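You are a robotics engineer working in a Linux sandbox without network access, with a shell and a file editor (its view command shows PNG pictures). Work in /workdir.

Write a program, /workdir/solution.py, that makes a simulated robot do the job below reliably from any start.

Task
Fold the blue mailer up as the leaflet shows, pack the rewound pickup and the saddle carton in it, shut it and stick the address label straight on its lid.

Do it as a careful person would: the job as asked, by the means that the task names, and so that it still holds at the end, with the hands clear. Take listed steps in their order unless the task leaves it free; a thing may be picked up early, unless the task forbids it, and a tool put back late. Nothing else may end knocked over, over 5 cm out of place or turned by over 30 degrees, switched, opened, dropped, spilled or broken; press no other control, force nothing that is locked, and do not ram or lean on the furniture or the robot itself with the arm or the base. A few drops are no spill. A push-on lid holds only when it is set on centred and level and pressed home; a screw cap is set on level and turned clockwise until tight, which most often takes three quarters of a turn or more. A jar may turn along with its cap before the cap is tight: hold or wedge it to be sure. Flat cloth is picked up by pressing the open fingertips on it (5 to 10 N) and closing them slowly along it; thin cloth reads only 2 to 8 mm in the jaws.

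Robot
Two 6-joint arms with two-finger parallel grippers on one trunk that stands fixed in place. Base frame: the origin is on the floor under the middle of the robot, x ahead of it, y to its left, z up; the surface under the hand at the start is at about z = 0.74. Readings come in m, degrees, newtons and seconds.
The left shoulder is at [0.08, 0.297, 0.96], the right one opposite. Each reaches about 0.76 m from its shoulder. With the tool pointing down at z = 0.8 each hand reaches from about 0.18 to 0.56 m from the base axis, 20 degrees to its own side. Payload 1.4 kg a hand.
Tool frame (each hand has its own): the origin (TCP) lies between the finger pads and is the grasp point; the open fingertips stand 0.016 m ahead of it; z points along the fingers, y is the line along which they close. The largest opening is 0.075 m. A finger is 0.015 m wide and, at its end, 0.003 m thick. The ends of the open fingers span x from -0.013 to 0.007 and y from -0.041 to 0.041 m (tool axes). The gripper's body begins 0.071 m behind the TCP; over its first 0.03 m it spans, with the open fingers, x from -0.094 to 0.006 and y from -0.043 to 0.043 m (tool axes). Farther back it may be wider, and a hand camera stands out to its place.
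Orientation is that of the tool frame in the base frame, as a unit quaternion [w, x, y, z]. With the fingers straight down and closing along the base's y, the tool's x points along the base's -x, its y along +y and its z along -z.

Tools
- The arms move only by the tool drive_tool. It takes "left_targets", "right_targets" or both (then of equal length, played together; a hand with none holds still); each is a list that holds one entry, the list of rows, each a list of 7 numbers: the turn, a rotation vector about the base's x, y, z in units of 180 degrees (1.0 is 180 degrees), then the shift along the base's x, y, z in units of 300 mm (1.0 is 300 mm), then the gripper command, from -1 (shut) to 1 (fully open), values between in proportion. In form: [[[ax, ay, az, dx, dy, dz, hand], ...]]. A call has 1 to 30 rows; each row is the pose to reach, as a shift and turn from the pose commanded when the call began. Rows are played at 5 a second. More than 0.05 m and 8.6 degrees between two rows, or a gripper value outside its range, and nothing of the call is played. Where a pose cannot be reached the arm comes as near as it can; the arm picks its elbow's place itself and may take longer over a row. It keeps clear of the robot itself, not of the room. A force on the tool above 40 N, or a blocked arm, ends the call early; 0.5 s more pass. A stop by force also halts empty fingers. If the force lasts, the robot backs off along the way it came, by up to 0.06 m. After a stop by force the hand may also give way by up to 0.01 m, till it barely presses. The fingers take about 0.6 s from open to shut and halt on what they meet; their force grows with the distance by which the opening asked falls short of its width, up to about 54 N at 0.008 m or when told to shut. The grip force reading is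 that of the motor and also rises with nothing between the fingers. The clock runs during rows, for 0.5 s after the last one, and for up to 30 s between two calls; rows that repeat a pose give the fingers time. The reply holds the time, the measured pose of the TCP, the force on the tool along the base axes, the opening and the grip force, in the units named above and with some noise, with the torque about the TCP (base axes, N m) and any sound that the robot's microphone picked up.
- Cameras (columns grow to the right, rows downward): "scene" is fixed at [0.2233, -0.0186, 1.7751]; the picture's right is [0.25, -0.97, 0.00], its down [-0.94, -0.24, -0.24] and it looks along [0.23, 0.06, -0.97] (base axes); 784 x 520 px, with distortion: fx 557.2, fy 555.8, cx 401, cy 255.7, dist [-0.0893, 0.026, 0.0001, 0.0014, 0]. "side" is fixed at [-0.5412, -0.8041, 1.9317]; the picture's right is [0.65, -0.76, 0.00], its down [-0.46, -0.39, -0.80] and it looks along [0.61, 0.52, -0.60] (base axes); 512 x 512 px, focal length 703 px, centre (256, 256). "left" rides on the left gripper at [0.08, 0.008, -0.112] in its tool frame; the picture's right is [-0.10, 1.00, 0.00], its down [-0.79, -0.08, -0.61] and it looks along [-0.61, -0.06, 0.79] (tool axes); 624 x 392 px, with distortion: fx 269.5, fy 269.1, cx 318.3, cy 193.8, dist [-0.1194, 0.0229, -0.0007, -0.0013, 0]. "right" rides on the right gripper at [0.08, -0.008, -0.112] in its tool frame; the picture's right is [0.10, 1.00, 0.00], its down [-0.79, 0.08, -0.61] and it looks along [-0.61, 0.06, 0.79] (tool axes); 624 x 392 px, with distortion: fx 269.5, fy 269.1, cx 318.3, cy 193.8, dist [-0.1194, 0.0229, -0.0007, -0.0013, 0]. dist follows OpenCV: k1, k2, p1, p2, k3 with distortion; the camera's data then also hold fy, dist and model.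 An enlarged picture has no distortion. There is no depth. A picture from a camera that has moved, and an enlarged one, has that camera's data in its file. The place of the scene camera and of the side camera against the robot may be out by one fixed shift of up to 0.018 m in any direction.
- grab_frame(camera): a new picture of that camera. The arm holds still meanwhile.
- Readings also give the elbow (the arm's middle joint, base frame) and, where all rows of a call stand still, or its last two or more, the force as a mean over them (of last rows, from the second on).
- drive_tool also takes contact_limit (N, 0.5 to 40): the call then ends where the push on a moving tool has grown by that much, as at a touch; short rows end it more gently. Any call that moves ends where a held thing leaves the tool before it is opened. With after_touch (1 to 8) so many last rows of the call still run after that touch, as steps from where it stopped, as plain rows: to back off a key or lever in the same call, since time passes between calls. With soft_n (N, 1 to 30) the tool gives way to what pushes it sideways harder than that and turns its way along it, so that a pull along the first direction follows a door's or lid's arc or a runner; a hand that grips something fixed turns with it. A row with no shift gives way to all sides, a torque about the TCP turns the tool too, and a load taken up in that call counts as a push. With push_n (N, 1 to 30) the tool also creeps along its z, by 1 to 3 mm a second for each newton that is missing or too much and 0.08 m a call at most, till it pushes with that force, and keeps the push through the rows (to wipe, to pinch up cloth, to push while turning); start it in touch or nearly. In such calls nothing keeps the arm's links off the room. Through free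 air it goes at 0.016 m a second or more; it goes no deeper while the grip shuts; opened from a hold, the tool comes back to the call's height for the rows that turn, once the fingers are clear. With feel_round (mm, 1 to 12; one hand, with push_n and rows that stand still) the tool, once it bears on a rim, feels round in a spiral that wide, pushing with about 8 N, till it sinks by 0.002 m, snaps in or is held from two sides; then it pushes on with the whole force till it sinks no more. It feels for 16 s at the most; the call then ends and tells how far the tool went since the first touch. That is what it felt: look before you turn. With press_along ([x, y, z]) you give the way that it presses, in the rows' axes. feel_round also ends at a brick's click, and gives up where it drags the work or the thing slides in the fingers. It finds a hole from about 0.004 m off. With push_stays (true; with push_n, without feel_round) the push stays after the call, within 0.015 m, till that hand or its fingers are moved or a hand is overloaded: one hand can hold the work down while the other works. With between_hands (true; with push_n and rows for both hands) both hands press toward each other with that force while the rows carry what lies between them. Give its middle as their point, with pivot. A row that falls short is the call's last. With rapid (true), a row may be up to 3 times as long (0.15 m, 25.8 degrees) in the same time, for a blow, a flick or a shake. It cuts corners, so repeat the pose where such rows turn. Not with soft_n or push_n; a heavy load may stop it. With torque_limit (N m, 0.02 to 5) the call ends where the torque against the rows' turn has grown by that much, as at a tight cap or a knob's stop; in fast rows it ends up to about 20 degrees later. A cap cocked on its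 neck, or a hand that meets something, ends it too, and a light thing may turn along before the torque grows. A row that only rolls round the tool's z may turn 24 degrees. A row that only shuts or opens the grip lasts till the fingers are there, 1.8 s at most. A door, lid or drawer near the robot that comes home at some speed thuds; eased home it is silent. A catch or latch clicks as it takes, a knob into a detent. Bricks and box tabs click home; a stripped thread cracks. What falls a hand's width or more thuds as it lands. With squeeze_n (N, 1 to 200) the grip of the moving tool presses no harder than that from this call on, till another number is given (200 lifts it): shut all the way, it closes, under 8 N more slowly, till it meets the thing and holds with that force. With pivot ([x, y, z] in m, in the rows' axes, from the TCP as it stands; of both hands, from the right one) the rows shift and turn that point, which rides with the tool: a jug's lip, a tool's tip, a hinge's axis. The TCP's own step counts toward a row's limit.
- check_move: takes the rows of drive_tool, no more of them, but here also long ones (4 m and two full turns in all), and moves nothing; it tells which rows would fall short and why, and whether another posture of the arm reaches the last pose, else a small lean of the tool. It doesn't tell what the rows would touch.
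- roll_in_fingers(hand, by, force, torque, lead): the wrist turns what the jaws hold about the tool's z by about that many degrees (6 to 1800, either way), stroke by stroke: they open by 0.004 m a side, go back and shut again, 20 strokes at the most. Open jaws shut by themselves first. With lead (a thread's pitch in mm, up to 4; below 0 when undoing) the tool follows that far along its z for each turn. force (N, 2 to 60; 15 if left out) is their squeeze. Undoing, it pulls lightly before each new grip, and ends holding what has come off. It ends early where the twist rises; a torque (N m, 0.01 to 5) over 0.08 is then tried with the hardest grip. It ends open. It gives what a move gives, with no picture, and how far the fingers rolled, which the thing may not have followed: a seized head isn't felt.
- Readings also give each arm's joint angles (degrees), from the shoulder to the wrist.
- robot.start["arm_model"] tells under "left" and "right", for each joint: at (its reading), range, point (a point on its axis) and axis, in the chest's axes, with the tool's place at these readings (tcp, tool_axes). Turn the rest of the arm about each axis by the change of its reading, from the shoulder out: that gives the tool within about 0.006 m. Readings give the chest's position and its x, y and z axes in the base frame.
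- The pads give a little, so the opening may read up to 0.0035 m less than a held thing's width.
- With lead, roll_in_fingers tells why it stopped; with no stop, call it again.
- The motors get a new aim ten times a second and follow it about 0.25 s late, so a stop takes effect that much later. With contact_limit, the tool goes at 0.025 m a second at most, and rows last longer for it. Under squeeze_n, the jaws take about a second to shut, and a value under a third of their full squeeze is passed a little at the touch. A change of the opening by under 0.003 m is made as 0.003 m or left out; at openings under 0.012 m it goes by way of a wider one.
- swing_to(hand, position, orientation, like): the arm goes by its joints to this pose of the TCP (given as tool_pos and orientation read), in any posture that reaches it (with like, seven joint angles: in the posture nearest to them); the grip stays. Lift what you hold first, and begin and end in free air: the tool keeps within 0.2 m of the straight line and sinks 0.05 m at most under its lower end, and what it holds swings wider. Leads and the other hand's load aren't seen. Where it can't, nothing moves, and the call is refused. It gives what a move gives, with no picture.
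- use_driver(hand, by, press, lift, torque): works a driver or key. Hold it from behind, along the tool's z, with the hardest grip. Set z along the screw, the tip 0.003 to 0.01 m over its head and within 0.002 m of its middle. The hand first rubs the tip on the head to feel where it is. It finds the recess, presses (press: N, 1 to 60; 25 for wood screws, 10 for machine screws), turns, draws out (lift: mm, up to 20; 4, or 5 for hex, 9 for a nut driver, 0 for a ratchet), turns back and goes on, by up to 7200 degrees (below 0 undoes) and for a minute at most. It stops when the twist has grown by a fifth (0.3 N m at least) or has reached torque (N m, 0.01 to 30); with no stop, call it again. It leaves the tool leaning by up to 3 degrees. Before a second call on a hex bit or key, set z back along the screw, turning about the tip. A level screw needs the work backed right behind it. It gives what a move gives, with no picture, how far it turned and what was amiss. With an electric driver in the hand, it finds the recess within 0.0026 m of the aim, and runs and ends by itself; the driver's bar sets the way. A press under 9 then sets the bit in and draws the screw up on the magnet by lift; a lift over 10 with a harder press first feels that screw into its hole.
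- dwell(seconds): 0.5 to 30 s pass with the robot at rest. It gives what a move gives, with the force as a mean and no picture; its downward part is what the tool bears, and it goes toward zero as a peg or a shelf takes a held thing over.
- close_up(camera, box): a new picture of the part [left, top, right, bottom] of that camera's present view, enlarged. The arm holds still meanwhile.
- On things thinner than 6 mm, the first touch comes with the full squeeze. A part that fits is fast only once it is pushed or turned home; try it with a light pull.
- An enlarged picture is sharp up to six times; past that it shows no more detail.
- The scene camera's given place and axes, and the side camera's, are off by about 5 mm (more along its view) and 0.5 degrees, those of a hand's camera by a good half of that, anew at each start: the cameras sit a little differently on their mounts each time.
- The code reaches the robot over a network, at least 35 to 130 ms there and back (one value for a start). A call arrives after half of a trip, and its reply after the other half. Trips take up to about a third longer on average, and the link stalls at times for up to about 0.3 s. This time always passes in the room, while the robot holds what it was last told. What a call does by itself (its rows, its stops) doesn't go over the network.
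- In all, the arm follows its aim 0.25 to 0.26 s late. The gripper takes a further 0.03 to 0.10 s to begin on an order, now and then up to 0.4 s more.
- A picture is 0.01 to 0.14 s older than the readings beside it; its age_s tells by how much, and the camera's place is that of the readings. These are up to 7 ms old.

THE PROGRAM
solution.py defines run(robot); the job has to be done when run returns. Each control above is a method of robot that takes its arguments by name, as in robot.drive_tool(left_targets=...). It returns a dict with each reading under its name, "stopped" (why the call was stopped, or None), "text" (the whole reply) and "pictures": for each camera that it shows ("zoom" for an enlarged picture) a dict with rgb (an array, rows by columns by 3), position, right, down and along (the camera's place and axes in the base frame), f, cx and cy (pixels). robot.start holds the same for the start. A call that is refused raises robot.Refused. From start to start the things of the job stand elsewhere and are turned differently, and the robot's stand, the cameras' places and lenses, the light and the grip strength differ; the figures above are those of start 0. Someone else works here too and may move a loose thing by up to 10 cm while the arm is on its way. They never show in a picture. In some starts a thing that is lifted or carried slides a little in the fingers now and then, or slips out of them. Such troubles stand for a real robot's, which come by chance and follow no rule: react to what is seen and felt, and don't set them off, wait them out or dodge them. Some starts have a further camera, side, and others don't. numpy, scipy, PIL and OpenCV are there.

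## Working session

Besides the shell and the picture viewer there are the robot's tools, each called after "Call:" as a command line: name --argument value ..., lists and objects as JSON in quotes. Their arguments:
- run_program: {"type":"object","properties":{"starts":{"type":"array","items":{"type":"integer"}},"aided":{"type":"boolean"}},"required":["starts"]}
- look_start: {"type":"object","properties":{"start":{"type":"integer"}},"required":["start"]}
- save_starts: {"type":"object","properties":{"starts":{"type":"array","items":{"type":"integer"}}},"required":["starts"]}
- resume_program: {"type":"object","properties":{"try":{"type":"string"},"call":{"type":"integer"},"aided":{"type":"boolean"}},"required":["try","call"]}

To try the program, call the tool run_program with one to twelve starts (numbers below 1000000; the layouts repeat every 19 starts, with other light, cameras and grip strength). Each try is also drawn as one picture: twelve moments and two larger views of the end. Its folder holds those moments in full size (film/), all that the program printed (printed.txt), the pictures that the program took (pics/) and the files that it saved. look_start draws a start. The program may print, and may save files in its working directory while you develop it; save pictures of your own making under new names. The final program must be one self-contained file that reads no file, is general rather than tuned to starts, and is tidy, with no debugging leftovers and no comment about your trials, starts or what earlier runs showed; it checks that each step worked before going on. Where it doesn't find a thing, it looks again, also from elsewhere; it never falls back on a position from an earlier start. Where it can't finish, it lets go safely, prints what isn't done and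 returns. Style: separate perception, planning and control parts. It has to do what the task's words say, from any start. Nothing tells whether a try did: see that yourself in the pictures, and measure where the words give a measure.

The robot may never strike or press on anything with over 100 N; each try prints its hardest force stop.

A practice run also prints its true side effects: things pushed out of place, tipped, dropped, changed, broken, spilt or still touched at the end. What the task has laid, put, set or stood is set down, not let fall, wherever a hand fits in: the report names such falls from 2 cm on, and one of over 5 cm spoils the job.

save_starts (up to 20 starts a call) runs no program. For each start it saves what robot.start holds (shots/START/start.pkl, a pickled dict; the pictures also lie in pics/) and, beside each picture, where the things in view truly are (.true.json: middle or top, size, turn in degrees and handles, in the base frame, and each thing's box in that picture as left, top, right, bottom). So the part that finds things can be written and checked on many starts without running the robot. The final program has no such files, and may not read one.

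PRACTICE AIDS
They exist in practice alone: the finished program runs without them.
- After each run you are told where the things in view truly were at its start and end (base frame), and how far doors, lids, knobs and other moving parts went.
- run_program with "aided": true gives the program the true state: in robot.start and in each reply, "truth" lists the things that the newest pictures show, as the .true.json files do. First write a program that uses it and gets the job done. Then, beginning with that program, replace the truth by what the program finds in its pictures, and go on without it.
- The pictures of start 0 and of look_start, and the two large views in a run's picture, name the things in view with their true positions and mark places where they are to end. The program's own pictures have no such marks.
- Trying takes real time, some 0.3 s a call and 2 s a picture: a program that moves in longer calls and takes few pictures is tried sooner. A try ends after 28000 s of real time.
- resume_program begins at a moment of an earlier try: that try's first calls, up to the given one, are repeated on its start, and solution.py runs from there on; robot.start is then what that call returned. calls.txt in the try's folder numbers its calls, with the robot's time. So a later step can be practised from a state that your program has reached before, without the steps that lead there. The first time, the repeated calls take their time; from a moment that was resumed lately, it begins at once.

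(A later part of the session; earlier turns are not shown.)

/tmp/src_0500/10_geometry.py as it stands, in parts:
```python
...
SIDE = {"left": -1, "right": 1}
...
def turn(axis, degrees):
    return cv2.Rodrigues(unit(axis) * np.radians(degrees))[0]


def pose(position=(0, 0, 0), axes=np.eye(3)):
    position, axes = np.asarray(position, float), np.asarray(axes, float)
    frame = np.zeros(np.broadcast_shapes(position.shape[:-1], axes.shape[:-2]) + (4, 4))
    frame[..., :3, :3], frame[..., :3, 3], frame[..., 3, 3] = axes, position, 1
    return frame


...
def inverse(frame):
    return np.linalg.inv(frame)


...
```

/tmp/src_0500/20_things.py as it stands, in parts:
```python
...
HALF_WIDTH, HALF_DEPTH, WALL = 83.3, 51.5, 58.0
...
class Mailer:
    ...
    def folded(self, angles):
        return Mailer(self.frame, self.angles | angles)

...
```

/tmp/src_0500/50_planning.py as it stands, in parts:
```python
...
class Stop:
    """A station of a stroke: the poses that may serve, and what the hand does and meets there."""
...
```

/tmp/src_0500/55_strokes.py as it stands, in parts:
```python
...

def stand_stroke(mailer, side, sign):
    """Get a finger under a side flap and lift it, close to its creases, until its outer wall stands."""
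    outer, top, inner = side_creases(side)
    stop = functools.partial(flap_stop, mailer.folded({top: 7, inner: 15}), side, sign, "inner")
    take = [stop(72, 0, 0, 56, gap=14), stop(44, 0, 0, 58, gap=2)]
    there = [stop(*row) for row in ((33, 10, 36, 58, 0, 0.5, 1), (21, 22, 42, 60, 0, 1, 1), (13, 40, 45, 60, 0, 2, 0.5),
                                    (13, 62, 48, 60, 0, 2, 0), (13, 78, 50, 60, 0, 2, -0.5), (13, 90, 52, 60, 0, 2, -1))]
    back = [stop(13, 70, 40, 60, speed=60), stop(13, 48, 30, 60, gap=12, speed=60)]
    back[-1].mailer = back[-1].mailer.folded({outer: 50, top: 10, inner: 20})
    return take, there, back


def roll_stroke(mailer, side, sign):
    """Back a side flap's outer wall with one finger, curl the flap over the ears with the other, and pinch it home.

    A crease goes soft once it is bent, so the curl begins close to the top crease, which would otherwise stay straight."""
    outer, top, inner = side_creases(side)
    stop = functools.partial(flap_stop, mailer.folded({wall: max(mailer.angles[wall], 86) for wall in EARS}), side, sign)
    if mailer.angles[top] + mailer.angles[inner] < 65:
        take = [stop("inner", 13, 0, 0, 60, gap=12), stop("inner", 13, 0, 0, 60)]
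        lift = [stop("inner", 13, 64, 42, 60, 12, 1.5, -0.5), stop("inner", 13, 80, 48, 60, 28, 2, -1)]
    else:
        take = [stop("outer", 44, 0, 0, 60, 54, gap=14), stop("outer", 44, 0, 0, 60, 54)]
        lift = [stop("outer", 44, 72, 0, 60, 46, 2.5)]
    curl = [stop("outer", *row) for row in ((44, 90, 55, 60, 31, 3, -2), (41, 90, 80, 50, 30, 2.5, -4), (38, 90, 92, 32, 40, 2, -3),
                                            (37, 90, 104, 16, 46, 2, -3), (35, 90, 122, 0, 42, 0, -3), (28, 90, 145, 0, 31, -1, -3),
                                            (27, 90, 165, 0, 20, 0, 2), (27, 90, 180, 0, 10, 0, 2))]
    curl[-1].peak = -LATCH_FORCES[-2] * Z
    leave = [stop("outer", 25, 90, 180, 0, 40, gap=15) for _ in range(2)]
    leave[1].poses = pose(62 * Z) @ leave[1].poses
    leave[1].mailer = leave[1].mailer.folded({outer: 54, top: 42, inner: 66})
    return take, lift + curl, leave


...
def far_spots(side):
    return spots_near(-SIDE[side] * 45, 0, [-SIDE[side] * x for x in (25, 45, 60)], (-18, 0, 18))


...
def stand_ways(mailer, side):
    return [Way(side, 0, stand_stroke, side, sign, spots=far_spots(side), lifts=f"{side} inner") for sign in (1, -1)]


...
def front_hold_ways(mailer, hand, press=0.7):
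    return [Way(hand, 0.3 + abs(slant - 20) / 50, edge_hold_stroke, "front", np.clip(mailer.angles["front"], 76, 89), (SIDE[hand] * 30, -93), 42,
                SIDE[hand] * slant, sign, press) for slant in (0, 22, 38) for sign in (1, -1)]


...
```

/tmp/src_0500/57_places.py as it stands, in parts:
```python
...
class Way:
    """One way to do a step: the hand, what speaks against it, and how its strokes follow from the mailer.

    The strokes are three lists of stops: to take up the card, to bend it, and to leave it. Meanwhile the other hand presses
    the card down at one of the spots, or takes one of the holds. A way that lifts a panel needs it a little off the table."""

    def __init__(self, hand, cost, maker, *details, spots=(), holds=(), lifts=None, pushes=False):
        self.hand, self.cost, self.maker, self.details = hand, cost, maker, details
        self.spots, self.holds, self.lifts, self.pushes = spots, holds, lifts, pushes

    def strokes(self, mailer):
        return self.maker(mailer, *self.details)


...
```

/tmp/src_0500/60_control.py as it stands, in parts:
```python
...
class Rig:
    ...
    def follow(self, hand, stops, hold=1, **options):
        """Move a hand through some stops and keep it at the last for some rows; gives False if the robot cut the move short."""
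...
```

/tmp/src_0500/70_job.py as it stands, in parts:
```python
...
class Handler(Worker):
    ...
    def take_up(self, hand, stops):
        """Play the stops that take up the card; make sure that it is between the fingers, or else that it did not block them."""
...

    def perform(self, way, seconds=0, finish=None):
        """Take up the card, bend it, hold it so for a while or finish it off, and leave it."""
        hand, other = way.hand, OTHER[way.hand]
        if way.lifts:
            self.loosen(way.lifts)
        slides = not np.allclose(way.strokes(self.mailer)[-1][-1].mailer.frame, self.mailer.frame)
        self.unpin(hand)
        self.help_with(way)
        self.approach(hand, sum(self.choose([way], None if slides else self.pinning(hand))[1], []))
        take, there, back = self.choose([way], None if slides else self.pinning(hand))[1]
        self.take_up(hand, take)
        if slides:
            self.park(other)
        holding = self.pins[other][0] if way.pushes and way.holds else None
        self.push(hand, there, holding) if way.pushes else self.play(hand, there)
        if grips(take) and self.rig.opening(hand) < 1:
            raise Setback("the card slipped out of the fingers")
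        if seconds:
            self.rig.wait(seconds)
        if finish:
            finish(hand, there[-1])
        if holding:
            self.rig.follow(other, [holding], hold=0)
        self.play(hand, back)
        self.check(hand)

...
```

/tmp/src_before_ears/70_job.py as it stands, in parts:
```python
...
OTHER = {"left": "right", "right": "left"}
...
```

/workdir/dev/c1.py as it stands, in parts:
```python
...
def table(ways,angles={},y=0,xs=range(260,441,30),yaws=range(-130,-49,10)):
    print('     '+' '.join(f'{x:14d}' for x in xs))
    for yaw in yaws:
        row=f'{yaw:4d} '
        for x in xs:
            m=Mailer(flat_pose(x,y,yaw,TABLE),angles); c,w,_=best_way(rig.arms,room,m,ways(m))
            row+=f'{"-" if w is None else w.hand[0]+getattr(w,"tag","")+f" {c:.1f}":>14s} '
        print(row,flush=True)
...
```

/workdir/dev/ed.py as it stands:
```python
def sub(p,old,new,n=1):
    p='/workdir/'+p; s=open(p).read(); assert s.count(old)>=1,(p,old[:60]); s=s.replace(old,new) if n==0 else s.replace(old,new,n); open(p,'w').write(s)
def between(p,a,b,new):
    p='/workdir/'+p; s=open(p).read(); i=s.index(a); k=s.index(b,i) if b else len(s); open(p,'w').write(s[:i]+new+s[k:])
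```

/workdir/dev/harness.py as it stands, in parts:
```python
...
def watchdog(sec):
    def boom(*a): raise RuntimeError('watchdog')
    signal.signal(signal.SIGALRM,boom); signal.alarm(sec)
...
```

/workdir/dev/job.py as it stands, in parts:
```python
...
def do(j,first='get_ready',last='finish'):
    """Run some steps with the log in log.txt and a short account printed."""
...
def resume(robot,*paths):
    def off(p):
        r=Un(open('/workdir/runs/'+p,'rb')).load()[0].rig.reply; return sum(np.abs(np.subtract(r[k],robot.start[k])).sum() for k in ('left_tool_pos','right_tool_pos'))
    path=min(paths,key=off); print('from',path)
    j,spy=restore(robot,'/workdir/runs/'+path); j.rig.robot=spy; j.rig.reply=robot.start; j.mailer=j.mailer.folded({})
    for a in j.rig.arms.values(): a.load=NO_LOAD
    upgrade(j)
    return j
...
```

```bash
cd /workdir && for s in 25 27 30; do echo "=== $s"; sed -n '/===== roll_sides/,$p' runs/099_start$s/log.txt | grep -v '^CK\|^cost\|File\|~~\|\^^' | sed -n '/right pry/,$p' | cut -c1-170 | head -52; done
```

```text
=== 25
WAY right pry_stroke['rightinner',(204.3,-22),51,-20,1] (398,60,-80) 21@-71c-93
[247] seen l d[0,0,0]y0 front=90 back=85!89
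[248] pin 24@-120c178  l[-31,11,0] e[-6,-7,-5] F[1,-1,21] o0.0 M[0,-1]y-0t0 
[250] seen r d[0,-4,0]y0 front=92 back=89
[251] 4/4 r[180,-30,5] e[2,-8,0] F[8,-3,4] o43.0 M[0,2]y-0t0 
[259] push 9.8N r[125,-26,55] e[-35,-4,9] F[4,-4,2] o42.6 M[-1,2]y-0t0 ro=8/2 rt=17/14 ri=67/35
[260] 1/1 r[166,-23,55] e[-3,-1,-3] F[-1,0,1] o42.4 M[-1,2]y-0t0 rt=4/4 ri=32/15
[261] seen r d[1,3,0]y-0 front=90 back=88 rt=9?7!4 ri=29?7
[264] seen l d[-2,2,0]y0 front=91 back=86 rt=9?7!4 ri=29?7
[265] pin 24@-120c178  l[-51,10,0] e[-6,-8,-5] F[1,-2,22] o0.0 M[0,-1]y-0t0 rt=4/7 ri=32/15
WAY right stand_stroke['right',1] (399,61,-80) 56@-0c-90 58@0c-90 61@-12c-99 62@-23c-107
[267] seen r d[-1,-2,0]y-0 front=88 back=87 rt=10!4 ri=29
[268] 2/2 r[194,0,6] e[1,0,-3] F[2,2,0] o0.0 M[1,0]y0t0 rt=4/7 ri=32/15
[269] 6/6 r[63,-4,71] e[-3,-4,1] F[1,-1,1] o0.0 M[1,0]y0t0 ro=0/90
[271] 2/2 r[138,1,66] e[-1,1,2] F[-1,-2,2] o0.0 M[1,0]y0t0 ro=0/50 rt=2/10 ri=47/20
[272] seen r d[1,0,0]y0 front=89 back=88 rt=17?8!2 ri=37?8!47
[275] seen l d[0,1,-1]y-0 front=90 back=86 rt=17?8!2 ri=37?8!47
[276] pin 24@-120c178  l[-51,10,1] e[-6,-8,-4] F[-1,-1,21] o0.0 M[0,0]y0t0 rt=2/7 ri=47/15
WAY right stand_stroke['right',1] (398,60,-81) 56@0c-90 58@-0c-90 61@-12c-99 62@-23c-107
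[278] seen r d[-3,0,0]y-0 front=88 back=86 rt=13!2 ri=35!47
[279] 2/2 r[193,0,6] e[0,0,-3] F[2,1,-1] o0.0 M[2,0]y0t0 rt=2/7 ri=47/15
[280] 6/6 r[62,-3,71] e[-5,-3,0] F[0,0,1] o0.0 M[2,0]y0t0 ro=0/90
[282] 2/2 r[137,-1,64] e[-2,-1,-1] F[0,-1,0] o0.0 M[2,0]y0t0 ro=0/50 rt=3/10 ri=49/20
[283] seen r d[2,0,0]y-0 front=89 back=88 rt=20?8!3 ri=30?9!49
WAY right stand_stroke['right',1] (397,61,-81) 56@0c-90 58@-0c-90 61@-12c-99 62@-23c-107
[285] seen r d[-2,0,-1]y0 front=87 back=87 rt=18!3 ri=29!49
[286] 2/2 r[194,0,7] e[1,0,-2] F[1,2,0] o0.0 M[1,0]y-0t0 rt=3/7 ri=49/15
[287] 6/6 r[64,-6,69] e[-3,-6,-2] F[0,0,0] o0.0 M[1,0]y-0t0 ro=-0/90
[289] 2/2 r[137,0,66] e[-1,0,1] F[0,1,-1] o0.0 M[1,0]y-0t0 ro=-0/50 rt=2/10 ri=51/20
[290] seen r d[2,0,1]y0 front=88 back=88 rt=15?8!2 ri=33?8!51
WAY right stand_stroke['right',1] (397,61,-81) 56@-0c-90 58@-0c-90 61@-12c-99 62@-23c-107
[292] seen r d[-3,0,-1]y-0 front=87 back=86 rt=16!2 ri=35!51
[293] 2/2 r[194,-1,7] e[1,-1,-2] F[1,2,-1] o0.0 M[1,0]y0t0 rt=2/7 ri=51/15
[294] 6/6 r[63,-4,71] e[-4,-4,0] F[0,1,1] o0.0 M[1,0]y0t0 ro=-0/90
[296] 2/2 r[136,1,64] e[-2,1,-1] F[-1,-3,-1] o0.0 M[1,0]y0t0 ro=-0/50 rt=3/10 ri=52/20
[297] seen r d[4,0,2]y0 front=88 back=88 rt=35?8!3 ri=18?9!52
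WAY right stand_stroke['right',1] (397,60,-81) 56@0c-90 58@0c-90 61@-12c-99 62@-23c-107
[299] seen r d[-3,0,-1]y-0 front=87 back=87 rt=32!3 ri=18!52
[300] 2/2 r[194,0,7] e[2,0,-2] F[1,1,-1] o0.0 M[1,0]y0t0 rt=3/7 ri=52/15
[301] 6/6 r[64,-6,69] e[-3,-6,-1] F[1,0,1] o0.0 M[1,0]y0t0 ro=-0/90
[303] 2/2 r[138,-2,64] e[-1,-2,-1] F[0,-3,0] o0.0 M[1,0]y0t0 ro=-0/50 rt=3/10 ri=53/20
[304] seen r d[3,-1,1]y0 front=88 back=88 rt=33?8!3 ri=19?9!53
    self.fold(f"{side} outer", 25, steps, 4)
    self.achieve(f"fold the {name}", lambda: self.mailer.angles[name] > least, step, 5)
    raise Trouble(f"could not {aim}")
<run_path>.Trouble: could not fold the right outer

=== 27
WAY right pry_stroke['rightinner',(204.3,-22),51,0,-1] (401,159,-109) 7@0c90
[238] seen l d[1,-1,1]y-1 front=89 back=86
[239] pin 24@-89c-179  l[-46,7,-1] e[-1,-11,-5] F[-1,-3,23] o0.0 M[0,0]y0t0 
[241] seen r d[0,1,2]y1 front=88 back=86
[242] 4/4 r[179,-27,2] e[2,-5,-1] F[7,-2,1] o43.7 M[0,0]y-0t0 
[248] push 8.1N r[141,-25,55] e[-19,-3,8] F[8,-2,2] o43.3 M[-1,0]y-0t0 rt=19/14 ri=48/35
[249] 1/1 r[167,-23,57] e[-2,-1,-2] F[-2,0,-1] o43.3 M[-1,0]y-0t0 rt=5/4 ri=26/15
[250] seen r d[0,4,-1]y-0 front=88 back=85 rt=9?8 ri=24?8
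[253] seen l d[1,-5,-1]y0 front=88 back=87 rt=9?8 ri=24?8
[254] pin 36@-50c-71  l[-45,-8,3] e[0,-8,-4] F[-1,-1,22] o0.0 M[-1,2]y-0t0 ri=26/15
WAY right stand_stroke['right',1] (398,159,-109) 57@-12c-98 58@-0c-90 61@-12c-99 61@-12c-99
[257] seen r d[-1,3,1]y-1 front=88 back=87 rt=11!5 ri=23
[258] 2/2 r[193,1,13] e[0,1,2] F[0,-1,1] o0.0 M[0,0]y-1t0 rt=5/7 ri=26/15
[259] 6/6 r[66,-2,73] e[0,-2,3] F[1,-1,1] o0.0 M[0,0]y-1t0 ro=0/90
[261] 2/2 r[138,-1,63] e[0,-1,-2] F[-3,1,-4] o0.0 M[0,0]y-1t0 ro=0/50 rt=5/10 ri=45/20
[262] seen r d[1,1,1]y0 front=87 back=87 rt=31?7!5 ri=16?9!45
r ['right', 1] 10 5.7
WAY left strokes[] (402,157,-110)->(400,160,-110) 22@-174c179
[267] seen l d[-3,-1,-3]y1 front=89 back=87 rt=29?6 ri=13?7
[268] 4/4 l[-32,-52,44] e[-2,1,2] F[-1,0,2] o2.3 M[1,1]y1t1 
[269] 2/2 l[-31,-55,45] e[-1,-1,0] F[-1,4,-1] o2.3 M[1,0]y1t1 
[270] 4/4 l[-44,-55,78] e[1,-1,-3] F[1,-1,-1] o44.5 M[1,-1]y0t0 
[271] seen l d[0,-2,-2]y1 front=89 back=87 rt=28 ri=13?6
[273] seen l d[0,-2,0]y-0 front=89 back=86 rt=28 ri=13?6
[274] pin 36@-70c-40  l[-24,8,1] e[1,-10,-5] F[0,-4,23] o0.0 M[0,1]y0t0 
WAY right stand_stroke['right',1] (396,161,-110) 56@-0c-90 58@-0c-90 61@-12c-99 61@-12c-99
[276] seen r d[0,1,1]y-0 front=87 back=86 rt=29!5 ri=15!45
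[277] 2/2 r[195,0,10] e[2,0,1] F[1,0,2] o0.0 M[0,0]y0t0 rt=5/7 ri=45/15
[278] 6/6 r[66,-2,74] e[-1,-2,3] F[2,0,0] o0.0 M[0,0]y0t0 ro=0/90
[280] 2/2 r[138,-1,63] e[0,-1,-2] F[-3,0,-2] o0.0 M[0,0]y0t0 ro=0/50 rt=5/10 ri=47/20
[281] seen r d[2,3,2]y-0 front=92 back=86 rt=30?8!5 ri=17?9!47
[284] seen l d[-2,-3,-2]y1 front=88 back=84!88 rt=29!5 ri=17?7!47
[285] pin 36@-111c-141  l[-25,6,1] e[0,-12,-6] F[0,-3,22] o0.0 M[0,1]y-0t0 rt=5/7 ri=47/15 back=88/86
WAY right stand_stroke['right',1] (397,161,-109) 56@-0c-90 58@-0c-90 61@-12c-99 61@-12c-99
[287] seen r d[-1,2,0]y-1 front=88 back=86 rt=29!5 ri=19!47
[288] 2/2 r[194,0,11] e[1,0,1] F[0,1,1] o0.0 M[1,0]y0t0 rt=5/7 ri=47/15
[289] 6/6 r[66,-1,73] e[-1,-1,3] F[2,-1,2] o0.0 M[1,0]y0t0 ro=0/90
[291] 2/2 r[138,-1,63] e[0,-1,-2] F[-2,1,-2] o0.0 M[1,0]y0t0 ro=0/50 rt=5/10 ri=48/20
[292] seen r d[3,1,1]y0 front=88 back=85 ro=34?12!0 rt=5?12 ri=0?12!48
[298] seen s d[-2,0,0]y-1 front=88 back=87 ro=7 rt=22?9 ri=24?8
[300] seen l d[1,-3,-2]y1 front=89 back=87 ro=7 rt=22?9 ri=24?8
[301] pin 36@-71c-41  l[-25,7,1] e[0,-11,-6] F[0,-3,22] o0.0 M[0,1]y-0t0 
WAY right stand_stroke['right',1] (397,161,-110) 56@0c-90 58@-0c-90 61@-12c-99 61@-12c-99
[303] seen r d[-2,1,0]y-0 front=87 back=86 rt=22?6!5 ri=29!48
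[304] 2/2 r[194,0,10] e[2,0,1] F[1,0,1] o0.0 M[1,1]y0t0 rt=5/7 ri=48/15
[305] 6/6 r[66,-2,74] e[-1,-2,4] F[1,0,1] o0.0 M[1,1]y0t0 ro=0/90
[307] 2/2 r[138,0,65] e[0,0,0] F[1,-2,4] o0.0 M[1,1]y0t0 ro=0/50 rt=5/10 ri=49/20
[308] seen r d[2,4,3]y-0 front=92 back=85 lid=4 ro=35?12!0 ri=0?12!49
[314] seen s d[-1,-1,-2]y0 front=88 back=86 lw=4!0 ro=7 rt=21?9 ri=25?8
[316] seen l d[1,-3,-2]y1 front=89 back=86 lw=4!0 ro=7 rt=21?9 ri=25?8
[317] pin 36@-71c-41  l[-26,8,2] e[-1,-10,-5] F[-1,-4,22] o0.0 M[0,1]y-0t0 
WAY right stand_stroke['right',1] (397,160,-110) 56@0c-90 58@0c-90 61@-12c-99 61@-12c-99
=== 30
WAY right pry_stroke['rightinner',(204.3,-22),51,-20,1] (440,1,-80) 21@-71c-93
[297] seen l d[0,-1,1]y-0 front=90 back=85
[298] pin 24@-120c178  l[-31,10,0] e[-6,-8,-5] F[-1,0,22] o0.0 M[0,0]y0t0 
[300] seen r d[0,-2,0]y0 front=89 back=87
[301] 4/4 r[179,-30,4] e[2,-8,-1] F[8,0,4] o43.5 M[0,1]y0t0 
[308] push 9.1N r[133,-29,48] e[-26,-7,2] F[2,-1,2] o43.2 M[-1,1]y0t0 rt=13/14 ri=62/35
[309] 1/1 r[167,-24,55] e[-1,-2,-3] F[0,-1,0] o43.0 M[-1,1]y0t0 rt=1/4 ri=29/15
[310] seen r d[2,2,0]y-0 front=89 back=87 rt=7?7!1 ri=26?8
WAY right stand_stroke['right',1] (440,-1,-81) 58@-24c-107 60@-23c-107 62@-23c-107
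[312] UNSEEN r d[0,0,0]y-0 front=89 back=87 rt=7?7!1 ri=26?8
[313] seen s d[-2,0,1]y0 front=90 back=88 rt=6!1 ri=26
[314] 2/2 r[194,-1,6] e[2,-1,-3] F[2,2,-1] o0.0 M[0,0]y0t0 rt=1/7 ri=29/15
[315] 6/6 r[76,-1,74] e[10,-1,4] F[9,0,4] o0.0 M[0,0]y0t0 ro=90/90 rt=8/52 ri=30/15
[317] 2/2 r[138,-1,66] e[-1,-1,1] F[-3,-6,1] o0.0 M[0,0]y0t0 ro=50/50 rt=2/10 ri=30/20
[318] seen r d[-2,1,0]y-0 front=91 back=86 ro=44!50 rt=13?8!2 ri=24?7!30
WAY left edge_hold_stroke['front',89,(-30,-93),42,-38,1,10] (440,4,-81) 38@-179c179
[321] seen l d[1,-1,-4]y0 front=92 back=87 ro=47 rt=12?7!2 ri=22?7!30
[322] 4/4 l[-30,-52,45] e[0,0,2] F[0,1,1] o2.6 M[0,2]y-0t0 rt=2/12 ri=30/22
[323] 1/1 l[-32,-53,44] e[-2,0,1] F[0,0,12] o2.6 M[0,2]y-0t1 rt=2/12 ri=30/22
WAY right roll_stroke['right',1] (440,3,-80) 64@-34c-117 56@-37c-114 49@-58c-114 40@-90c-90
[325] seen r d[1,1,4]y-0 front=90 back=87 ro=47 rt=11!2 ri=22!30
[326] 2/2 r[134,1,62] e[1,1,0] F[1,0,1] o0.0 M[0,0]y0t1 rt=2/11 ri=30/22
[328] 10/10 r[80,0,28] e[1,0,0] F[1,-1,-2] o12.2 M[0,0]y1t0 ro=90/90 rt=44/90 ri=128/90
[350] 2/2 r[80,-1,84] e[0,-1,-4] F[0,0,-2] o40.3 M[0,0]y1t0 ro=52/54 rt=34/42 ri=73/66
[351] seen r d[2,0,0]y1 front=90 back=86 ro=52 rt=33?6 ri=75
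WAY left edge_hold_stroke['front',89,(-30,-93),42,-38,1,10] (441,-1,-80) 38@-179c179
[355] seen l d[-1,-1,-4]y0 front=91 back=87 ro=51 rt=36 ri=77
[356] 4/4 l[-31,-52,45] e[-1,0,2] F[0,1,1] o2.6 M[1,0]y0t0 
[357] 1/1 l[-33,-53,43] e[-3,0,0] F[-1,0,12] o2.6 M[1,0]y0t0 
WAY right roll_stroke['right',1] (440,0,-80) 64@-34c-117 61@-48c-123 49@-58c-114 40@-90c-90
[359] seen r d[-2,0,3]y-0 front=90 back=86 ro=50 rt=33 ri=75
[360] 2/2 r[100,0,55] e[1,0,-2] F[0,2,0] o54.1 M[2,0]y0t0 
[361] 9/9 r[83,-5,24] e[4,-5,-4] F[-1,1,-1] o10.1 M[1,0]y0t0 ro=90/90 rt=54/90 ri=123/90
[382] 2/2 r[80,-1,85] e[0,-1,-3] F[0,0,-2] o39.5 M[1,1]y0t1 ro=52/54 rt=35/42 ri=73/66
[383] seen r d[3,1,1]y0 front=89 back=86 ro=51 rt=34?6 ri=75
WAY left edge_hold_stroke['front',89,(-30,-93),42,-38,1,10] (441,-0,-80) 38@-179c179
[387] seen l d[-1,1,-5]y1 front=89 back=87 ro=48 rt=36 ri=78
[388] 4/4 l[-31,-53,44] e[-1,-1,1] F[-1,-2,0] o2.6 M[0,-1]y1t0 
[389] 1/1 l[-33,-53,43] e[-3,-1,0] F[-1,0,10] o2.6 M[0,-1]y1t0 
WAY right roll_stroke['right',1] (441,1,-79) 64@-34c-117 61@-48c-123 49@-58c-114 40@-90c-90
[391] seen r d[-3,-1,3]y0 front=91 back=86 ro=50 rt=33 ri=75
[392] 2/2 r[100,-1,56] e[1,-1,-2] F[1,1,-2] o54.1 M[1,0]y0t1 
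[393] 9/9 r[84,-6,23] e[4,-6,-6] F[0,1,0] o10.2 M[1,1]y0t0 ro=90/90 rt=54/90 ri=123/90
[416] 2/2 r[81,-2,85] e[1,-2,-3] F[1,0,-1] o39.8 M[1,2]y0t0 ro=52/54 rt=35/42 ri=73/66
[417] seen r d[3,2,1]y1 front=89 back=86 ro=51 rt=33?6 ri=76
WAY left edge_hold_stroke['front',89,(-30,-93),42,-38,1,10] (441,1,-78) 38@-179c179
[421] seen l d[-1,1,-4]y-0 front=92 back=87 lid=4!-0 ro=48 rt=36 ri=78
[422] 4/4 l[-30,-53,45] e[0,-1,2] F[-1,0,1] o2.6 M[1,-1]y-0t0 ri=73/78 lid=-0/4
[423] 1/1 l[-33,-53,43] e[-3,-1,1] F[0,0,11] o2.6 M[1,-1]y-0t0 ri=73/78 lid=-0/4
WAY right roll_stroke['right',1] (442,2,-78) 64@-34c-117 61@-48c-123 49@-58c-114 40@-90c-90
[425] seen r d[-2,-1,3]y0 front=90 back=85 lid=4 ro=50 rt=33 ri=75
[426] 2/2 r[100,-1,55] e[1,-1,-2] F[1,2,-2] o53.0 M[1,0]y-0t0 
```

```bash
cd /workdir && for s in 21 23 24 25 27 29 30 33 35 36 37; do echo "=== $s"; sed -n '/===== roll_sides/,/===== pack/p' runs/099_start$s/log.txt | grep ' push \| 6/6 \| 10/10 \| 9/9 \|WAY.*roll_str' | sed 's/ e\[.*t[0-9]* / /; s/64@.*//; s/6[0-9]@.*//' | cut -c1-100 | head -13; done
```

```text
=== 21
[231] push 8.0N l[-158,-22,44] lt=16/14 li=34/35
[237] 6/6 l[-70,-1,70] lo=99/90 lt=8/52
WAY left roll_stroke['left',-1] (445,80,-81) 
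[257] 10/10 l[-82,3,35] lo=90/90 lt=71/90 li=101/90
WAY left roll_stroke['left',-1] (440,88,-81) 
[294] 9/9 l[-74,11,48] lo=26/90 lt=58/90 li=84/90
WAY left roll_stroke['left',-1] (442,93,-84) 
[328] 9/9 l[-87,-4,27] lo=90/90 lt=66/90 li=114/90
WAY left roll_stroke['left',-1] (436,97,-83) 
[357] 9/9 l[-82,-4,27] lo=90/90 lt=67/90 li=112/90
=== 23
[192] push 8.5N l[-153,-21,46] lt=15/14 li=44/35
[202] 6/6 l[-69,-1,70] lt=10/52 lo=100/90 li=23/15
WAY left roll_stroke['left',-1] (423,21,-81) 
[224] 10/10 l[-79,4,32] lt=59/90 lo=90/90 front=82/89 li=119/90
WAY left roll_stroke['left',-1] (421,13,-81) 
[257] 9/9 l[-85,-4,27] lt=58/90 lo=90/90 li=120/90
WAY left roll_stroke['left',-1] (414,13,-81) 
[293] 9/9 l[-85,-2,28] lt=58/90 lo=90/90 li=119/90
WAY left roll_stroke['left',-1] (448,5,-81) 
[330] 9/9 l[-81,-2,26] lt=58/90 lo=90/90 li=121/90
=== 24
[168] push 8.4N l[-158,-22,46] li=41/35 lt=13/14
[178] 6/6 l[-71,-1,69] li=20/15 lt=8/52 lo=100/90
WAY left roll_stroke['left',-1] (404,25,-91) 
[200] 10/10 l[-80,2,34] li=110/90 lt=70/90 lo=90/90
[227] push 9.5N r[131,-25,54] ri=52/35 rt=19/14 ro=10/1
[234] 6/6 r[73,-1,72] ri=34/15 rt=15/52 ro=90/90
WAY right roll_stroke['right',1] (400,-44,-90) 
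[258] 10/10 r[86,3,31] ri=103/90 rt=77/90 ro=90/90
=== 25
[200] push 8.0N l[-159,-22,45] li=34/35 lt=16/14
[210] 6/6 l[-70,-2,72] lt=13/52 lo=98/90
WAY left roll_stroke['left',-1] (384,-99,-90) 
[230] 10/10 l[-78,3,35] li=105/90 lt=70/90 lo=90/90
[243] 6/6 l[-183,-46,44] 
[259] push 9.8N r[125,-26,55] ro=8/2 rt=17/14 ri=67/35
[269] 6/6 r[63,-4,71] ro=0/90
[280] 6/6 r[62,-3,71] ro=0/90
[287] 6/6 r[64,-6,69] ro=-0/90
[294] 6/6 r[63,-4,71] ro=-0/90
[301] 6/6 r[64,-6,69] ro=-0/90
=== 27
[191] push 8.1N l[-158,-21,45] lt=14/14 li=39/35
[201] 6/6 l[-69,-2,71] lt=9/52 lo=103/90 front=73/78
WAY left roll_stroke['left',-1] (447,102,-81) 
[221] 10/10 l[-79,2,34] lt=72/90 li=99/90 lo=90/90
[248] push 8.1N r[141,-25,55] rt=19/14 ri=48/35
[259] 6/6 r[66,-2,73] ro=0/90
[278] 6/6 r[66,-2,74] ro=0/90
[289] 6/6 r[66,-1,73] ro=0/90
[305] 6/6 r[66,-2,74] ro=0/90
[321] 6/6 r[66,-3,73] ro=0/90
=== 29
[174] push 8.4N l[-156,-22,47] lt=16/14 li=38/36
[181] 6/6 l[-70,-1,72] lo=95/90 lt=12/52 li=20/15
WAY left roll_stroke['left',-1] (371,-57,-102) 
[195] 10/10 l[-79,5,35] lo=90/90 lt=74/90 li=97/90
[224] push 8.4N r[131,-21,53] ro=10/2 rt=19/14 ri=51/36
[235] 6/6 r[64,2,80] ro=90/90 rt=20/52 ri=44/15
WAY right roll_stroke['right',1] (438,63,-100) 
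[250] 10/10 r[79,2,31] ro=90/90 rt=70/90 ri=108/90
=== 30
[181] push 8.1N l[-156,-24,46] lt=16/14 li=38/35
[191] 6/6 l[-72,-2,72] lt=11/52 li=20/15 lo=96/90
WAY left roll_stroke['left',-1] (371,-79,-102) 
[206] 10/10 l[-76,1,34] lt=75/90 li=95/90 lo=90/90
WAY left roll_stroke['left',-1] (371,-78,-103) 
[243] 9/9 l[-79,-5,27] lt=69/90 li=111/90 lo=90/90
WAY left roll_stroke['left',-1] (371,-79,-103) 
[279] 9/9 l[-79,-2,28] lt=76/90
[308] push 9.1N r[133,-29,48] rt=13/14 ri=62/35
[315] 6/6 r[76,-1,74] ro=90/90 rt=8/52 ri=30/15
WAY right roll_stroke['right',1] (440,3,-80) 
[328] 10/10 r[80,0,28] ro=90/90 rt=44/90 ri=128/90
WAY right roll_stroke['right',1] (440,0,-80) 
=== 33
[199] push 8.3N l[-158,-23,46] lt=16/14 li=38/36 front=78/84
[205] 6/6 l[-71,-2,73] lt=11/52 lo=97/90
WAY left roll_stroke['left',-1] (404,-22,-91) 
[228] 10/10 l[-81,2,31] lt=71/90 li=109/90 lo=90/90
[260] push 9.3N r[160,-29,49] rt=13/14 ri=35/36
[270] 6/6 r[76,-1,72] ro=90/90 rt=34/52 ri=22/15
WAY right roll_stroke['right',1] (400,103,-89) 
[285] 10/10 r[83,2,32] ro=90/90 rt=70/90 ri=108/90
=== 35
[181] push 8.2N l[-157,-22,45] li=36/36 lt=15/14
[187] 6/6 l[-74,0,68] lt=7/52 lo=99/90
WAY left roll_stroke['left',-1] (404,-14,-91) 
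[207] 10/10 l[-77,2,35] li=92/90 lt=77/90 lo=90/90
[239] push 9.3N r[147,-28,49] rt=9/14 ri=57/35
[251] 6/6 r[74,-1,73] ro=90/90 rt=15/52 ri=42/15
WAY right roll_stroke['right',1] (404,-17,-91) 
[265] 10/10 r[80,0,29] ro=90/90 rt=46/90 ri=127/90
WAY right roll_stroke['right',1] (407,-18,-90) 
[299] 9/9 r[83,-4,25] ro=90/90 rt=55/90 ri=122/90
WAY right roll_stroke['right',1] (407,-17,-89) 
[333] 9/9 r[83,-5,25] ro=90/90 rt=55/90 ri=122/90
WAY right roll_stroke['right',1] (410,-15,-88) 
=== 36
[186] push 8.1N l[-161,-23,45] lt=15/14 li=32/36
[196] 6/6 l[-71,0,73] lo=97/90 lt=10/52
WAY left roll_stroke['left',-1] (407,-77,-101) 
[218] 10/10 l[-77,2,31] lo=90/90 lt=71/90 li=109/90
[249] push 9.5N r[131,-25,54] ro=7/2 rt=16/14 ri=57/35
[259] 6/6 r[69,0,74] ro=90/90 rt=14/52 ri=46/15
WAY right roll_stroke['right',1] (419,-2,-91) 
[272] 10/10 r[79,1,28] ro=90/90 rt=46/90 ri=127/90
WAY right roll_stroke['right',1] (419,-5,-90) 
[310] 9/9 r[82,-2,27] ro=90/90 rt=56/90 ri=121/90
WAY right roll_stroke['right',1] (422,-4,-89) 
[346] 9/9 r[83,-4,24] ro=90/90 rt=59/90 ri=120/90
WAY right roll_stroke['right',1] (422,-3,-88) 
=== 37
[189] push 7.0N l[-137,-28,35] li=1/35 lt=1/14
[215] push 8.2N l[-157,-23,45] li=36/37 lt=15/13
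[225] 6/6 l[-71,-2,71] lt=11/52 lo=100/90
WAY left roll_stroke['left',-1] (447,40,-71) 
[247] 10/10 l[-81,2,32] li=109/90 lt=70/90 lo=90/90
[287] push 7.8N r[155,20,48] rt=18/14 ri=37/35
[297] 6/6 r[85,3,66] ro=90/90 rt=-8/52 ri=-19/15
WAY right roll_stroke['right',1] (400,165,-79) 
[311] 10/10 r[79,21,68] ro=90/90 rt=17/90 rw=144/31 ri=14/90
WAY right roll_stroke['right',1] (400,161,-80) 
[362] 9/9 r[75,6,36] ro=20/90 rt=7/90 rw=86/43
[397] 6/6 r[62,-6,72] ro=20/90 rw=81/45
[409] 6/6 r[62,-6,71] ro=14/90 rw=81/45
```

```bash
cd /workdir && python3 - <<'E'
import sys; sys.path.insert(0,'dev')
from ed import *
P='src/55_strokes.py'
between(P,'def stand_stroke(','def roll_stroke(','''def stand_stroke(mailer, side, sign):
    """Get a finger under a side flap while the mailer is tilted, and lift the flap until its outer wall stands."""
    stop = functools.partial(flap_stop, mailer, side, sign, "inner")
    take = [stop(75, 18, 0, 56, gap=25), stop(40, 18, 0, 58, gap=9)]
    there = [stop(*row) for row in ((33, 22, 15, 58, 0, 0.5, 1), (24, 34, 25, 60, 0, 1, 1), (15, 48, 35, 60, 0, 2, 0.5),
                                    (13, 64, 42, 60, 0, 2, 0), (13, 78, 48, 60, 0, 2, -0.5), (13, 90, 52, 60, 0, 2, -1))]
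    back = [stop(13, 70, 25, 60, speed=60), stop(13, 48, 12, 60, gap=12, speed=60)]
    back[-1].mailer = back[-1].mailer.folded({f"{side} outer": 50, f"{side} top": 7})
    return take, there, back


def tilting(hold, side):
    """The stop of a hand that holds the mailer as at another, but with one side of it lifted off the table."""
    edge = hold.mailer.frame @ pose((-SIDE[side] * HALF_WIDTH, 0, 0))
    return Stop(edge @ pose(5 * Z, turn(Y, -SIDE[side] * 8)) @ inverse(edge) @ hold.pose, hold.mailer, 0, 0.5 * Z, speed=30)


''')
sub(P,'''spots=far_spots(side), lifts=f"{side} inner") for sign in (1, -1)]''','''holds=front_hold_ways(mailer, OTHER[side], 12), tilts=True) for sign in (1, -1)]''')
P='src/57_places.py'
sub(P,'''A way that lifts a panel needs it a little off the table."""''','''A way that lifts an ear needs it a little off the table;
    for one that tilts the mailer, the other hand does so while the card is taken up."""''')
sub(P,'lifts=None, pushes=False):','lifts=None, tilts=False, pushes=False):')
sub(P,'self.spots, self.holds, self.lifts, self.pushes = spots, holds, lifts, pushes','self.spots, self.holds, self.lifts, self.tilts, self.pushes = spots, holds, lifts, tilts, pushes')
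P='src/70_job.py'
sub(P,'''        self.take_up(hand, take)
        if slides:
''','''        with self.tilted(hand) if way.tilts else contextlib.nullcontext():
            self.take_up(hand, take)
        if slides:
''')
sub(P,'''    def perform(self, way, seconds=0, finish=None):''','''    @contextlib.contextmanager
    def tilted(self, side):
        """Meanwhile the hand that holds the mailer lifts one side of it off the table."""
        hand = OTHER[side]
        hold = self.pins[hand][0]
        self.rig.follow(hand, [tilting(hold, side)], hold=2)
        try:
            yield
        finally:
            self.rig.follow(hand, [Stop(hold.pose, self.mailer, speed=30), hold])

    def perform(self, way, seconds=0, finish=None):''')
E
cat > dev/r.py <<'E'
def run(robot):
    watchdog(900)
    j=resume(robot,'099_start25/ck_fold_ears.pkl','099_start30/ck_fold_ears.pkl','099_start35/ck_fold_ears.pkl'); j.every=1
    do(j,'roll_sides','roll_sides')
E
dev/mk.sh dev/r.py
```

```text
05:35:50
```

Call:
resume_program --try "099_start25" --call 192 --aided true

```text
start 25: the program ran to its end; ended at 974 s after 196 calls; force stops 0; side effects: ret box right back ear is still touched; ret box right front ear is still touched; picture: runs/100_start25/film.png
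truly, at the start (base frame, m): blue mailer middle [0.386, -0.112, 0.741], turned -69.0 degrees; rewound pickup middle [0.363, 0.195, 0.748], turned -5.0 degrees; blue mailer inside top [0.39, -0.11, 0.743], turned -69.0 degrees; saddle carton middle [0.483, 0.137, 0.748], turned -30.0 degrees; address label middle [0.448, -0.36, 0.815], turned -127.0 degrees; blue mailer left inner wall middle [0.323, 0.053, 0.741], turned to -0.0 degrees (shut 90.0, open 0.0); blue mailer left wall top middle [0.334, 0.023, 0.741], turned to -0.0 degrees (shut 90.0, open 0.0); blue mailer left outer wall middle [0.346, -0.007, 0.741], turned to -0.0 degrees (shut 90.0, open 0.0); blue mailer left back ear middle [0.423, 0.012, 0.741], turned to 0.0 degrees (shut 90.0, open 0.0); blue mailer left front ear middle [0.276, -0.045, 0.741], turned to -0.0 degrees (shut 90.0, open 0.0); blue mailer front wall middle [0.311, -0.141, 0.741], turned to 0.0 degrees (shut 90.0, open 0.0); blue mailer right front ear middle [0.349, -0.236, 0.741], turned to -0.0 degrees (shut 90.0, open 0.0); blue mailer left lid wing middle [0.502, 0.032, 0.741], turned to 0.0 degrees (shut 90.0, open 0.0); blue mailer right outer wall middle [0.426, -0.217, 0.741], turned to -0.0 degrees (shut 90.0, open 0.0); blue mailer back wall middle [0.462, -0.083, 0.741], turned to -0.0 degrees (shut 90.0, open 0.0); blue mailer right wall top middle [0.438, -0.247, 0.741], turned to -0.0 degrees (shut 90.0, open 0.0)
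truly, at the end (base frame, m): blue mailer middle [0.367, -0.16, 0.741], turned -99.0 degrees; rewound pickup middle [0.497, 0.231, 0.748], turned -89.0 degrees; blue mailer inside top [0.371, -0.16, 0.743], turned -99.0 degrees; saddle carton middle [0.579, 0.231, 0.748], turned 0.0 degrees; address label middle [0.448, -0.36, 0.815], turned -127.0 degrees; blue mailer right back ear middle [0.385, -0.24, 0.771], turned to 99.2 degrees (shut 90.0, open 0.0); blue mailer right front ear middle [0.327, -0.231, 0.768], turned to 98.1 degrees (shut 90.0, open 0.0); blue mailer left front ear middle [0.352, -0.076, 0.768], turned to 89.1 degrees (shut 90.0, open 0.0); blue mailer right outer wall middle [0.349, -0.271, 0.742], turned to 0.9 degrees (shut 90.0, open 0.0); blue mailer left lid wing middle [0.441, -0.077, 0.849], turned to 0.0 degrees (shut 90.0, open 0.0); blue mailer left back ear middle [0.412, -0.079, 0.77], turned to 72.9 degrees (shut 90.0, open 0.0); blue mailer right lid wing middle [0.411, -0.261, 0.849], turned to 0.0 degrees (shut 90.0, open 0.0); blue mailer front wall middle [0.317, -0.152, 0.77], turned to 92.8 degrees (shut 90.0, open 0.0); blue mailer back wall middle [0.42, -0.168, 0.77], turned to 85.9 degrees (shut 90.0, open 0.0); blue mailer left outer wall middle [0.385, -0.049, 0.748], turned to 13.5 degrees (shut 90.0, open 0.0); blue mailer right wall top middle [0.343, -0.303, 0.742], turned to 0.6 degrees (shut 90.0, open 0.0)
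truly, parts that move: blue mailer left inner wall turns from 90 (shut) to 0 (open) degrees: -0 at the start, -2.2 to 10.3 on the way, -1.3 at the end; blue mailer left wall top turns from 90 (shut) to 0 (open) degrees: -0 at the start, -0 to 21.3 on the way, 4.3 at the end; blue mailer left outer wall turns from 90 (shut) to 0 (open) degrees: -0 at the start, -0 to 95.5 on the way, 13.5 at the end; blue mailer left back ear turns from 90 (shut) to 0 (open) degrees: 0 at the start, -4.8 to 147.9 on the way, 72.9 at the end; blue mailer left front ear turns from 90 (shut) to 0 (open) degrees: -0 at the start, -12.7 to 153 on the way, 89.1 at the end; blue mailer front wall turns from 90 (shut) to 0 (open) degrees: 0 at the start, 0 to 140.9 on the way, 92.8 at the end; blue mailer right front ear turns from 90 (shut) to 0 (open) degrees: -0 at the start, -12.7 to 156 on the way, 98.1 at the end; blue mailer left lid wing turns from 90 (shut) to 0 (open) degrees: 0 at the start, 0 to 0.1 on the way, 0 at the end
from 099_start25/ck_fold_ears.pkl
[276] latch the left wall: the mailer has moved.
FAILED roll_sides [388] Trouble('could not latch the left wall') 317s
```

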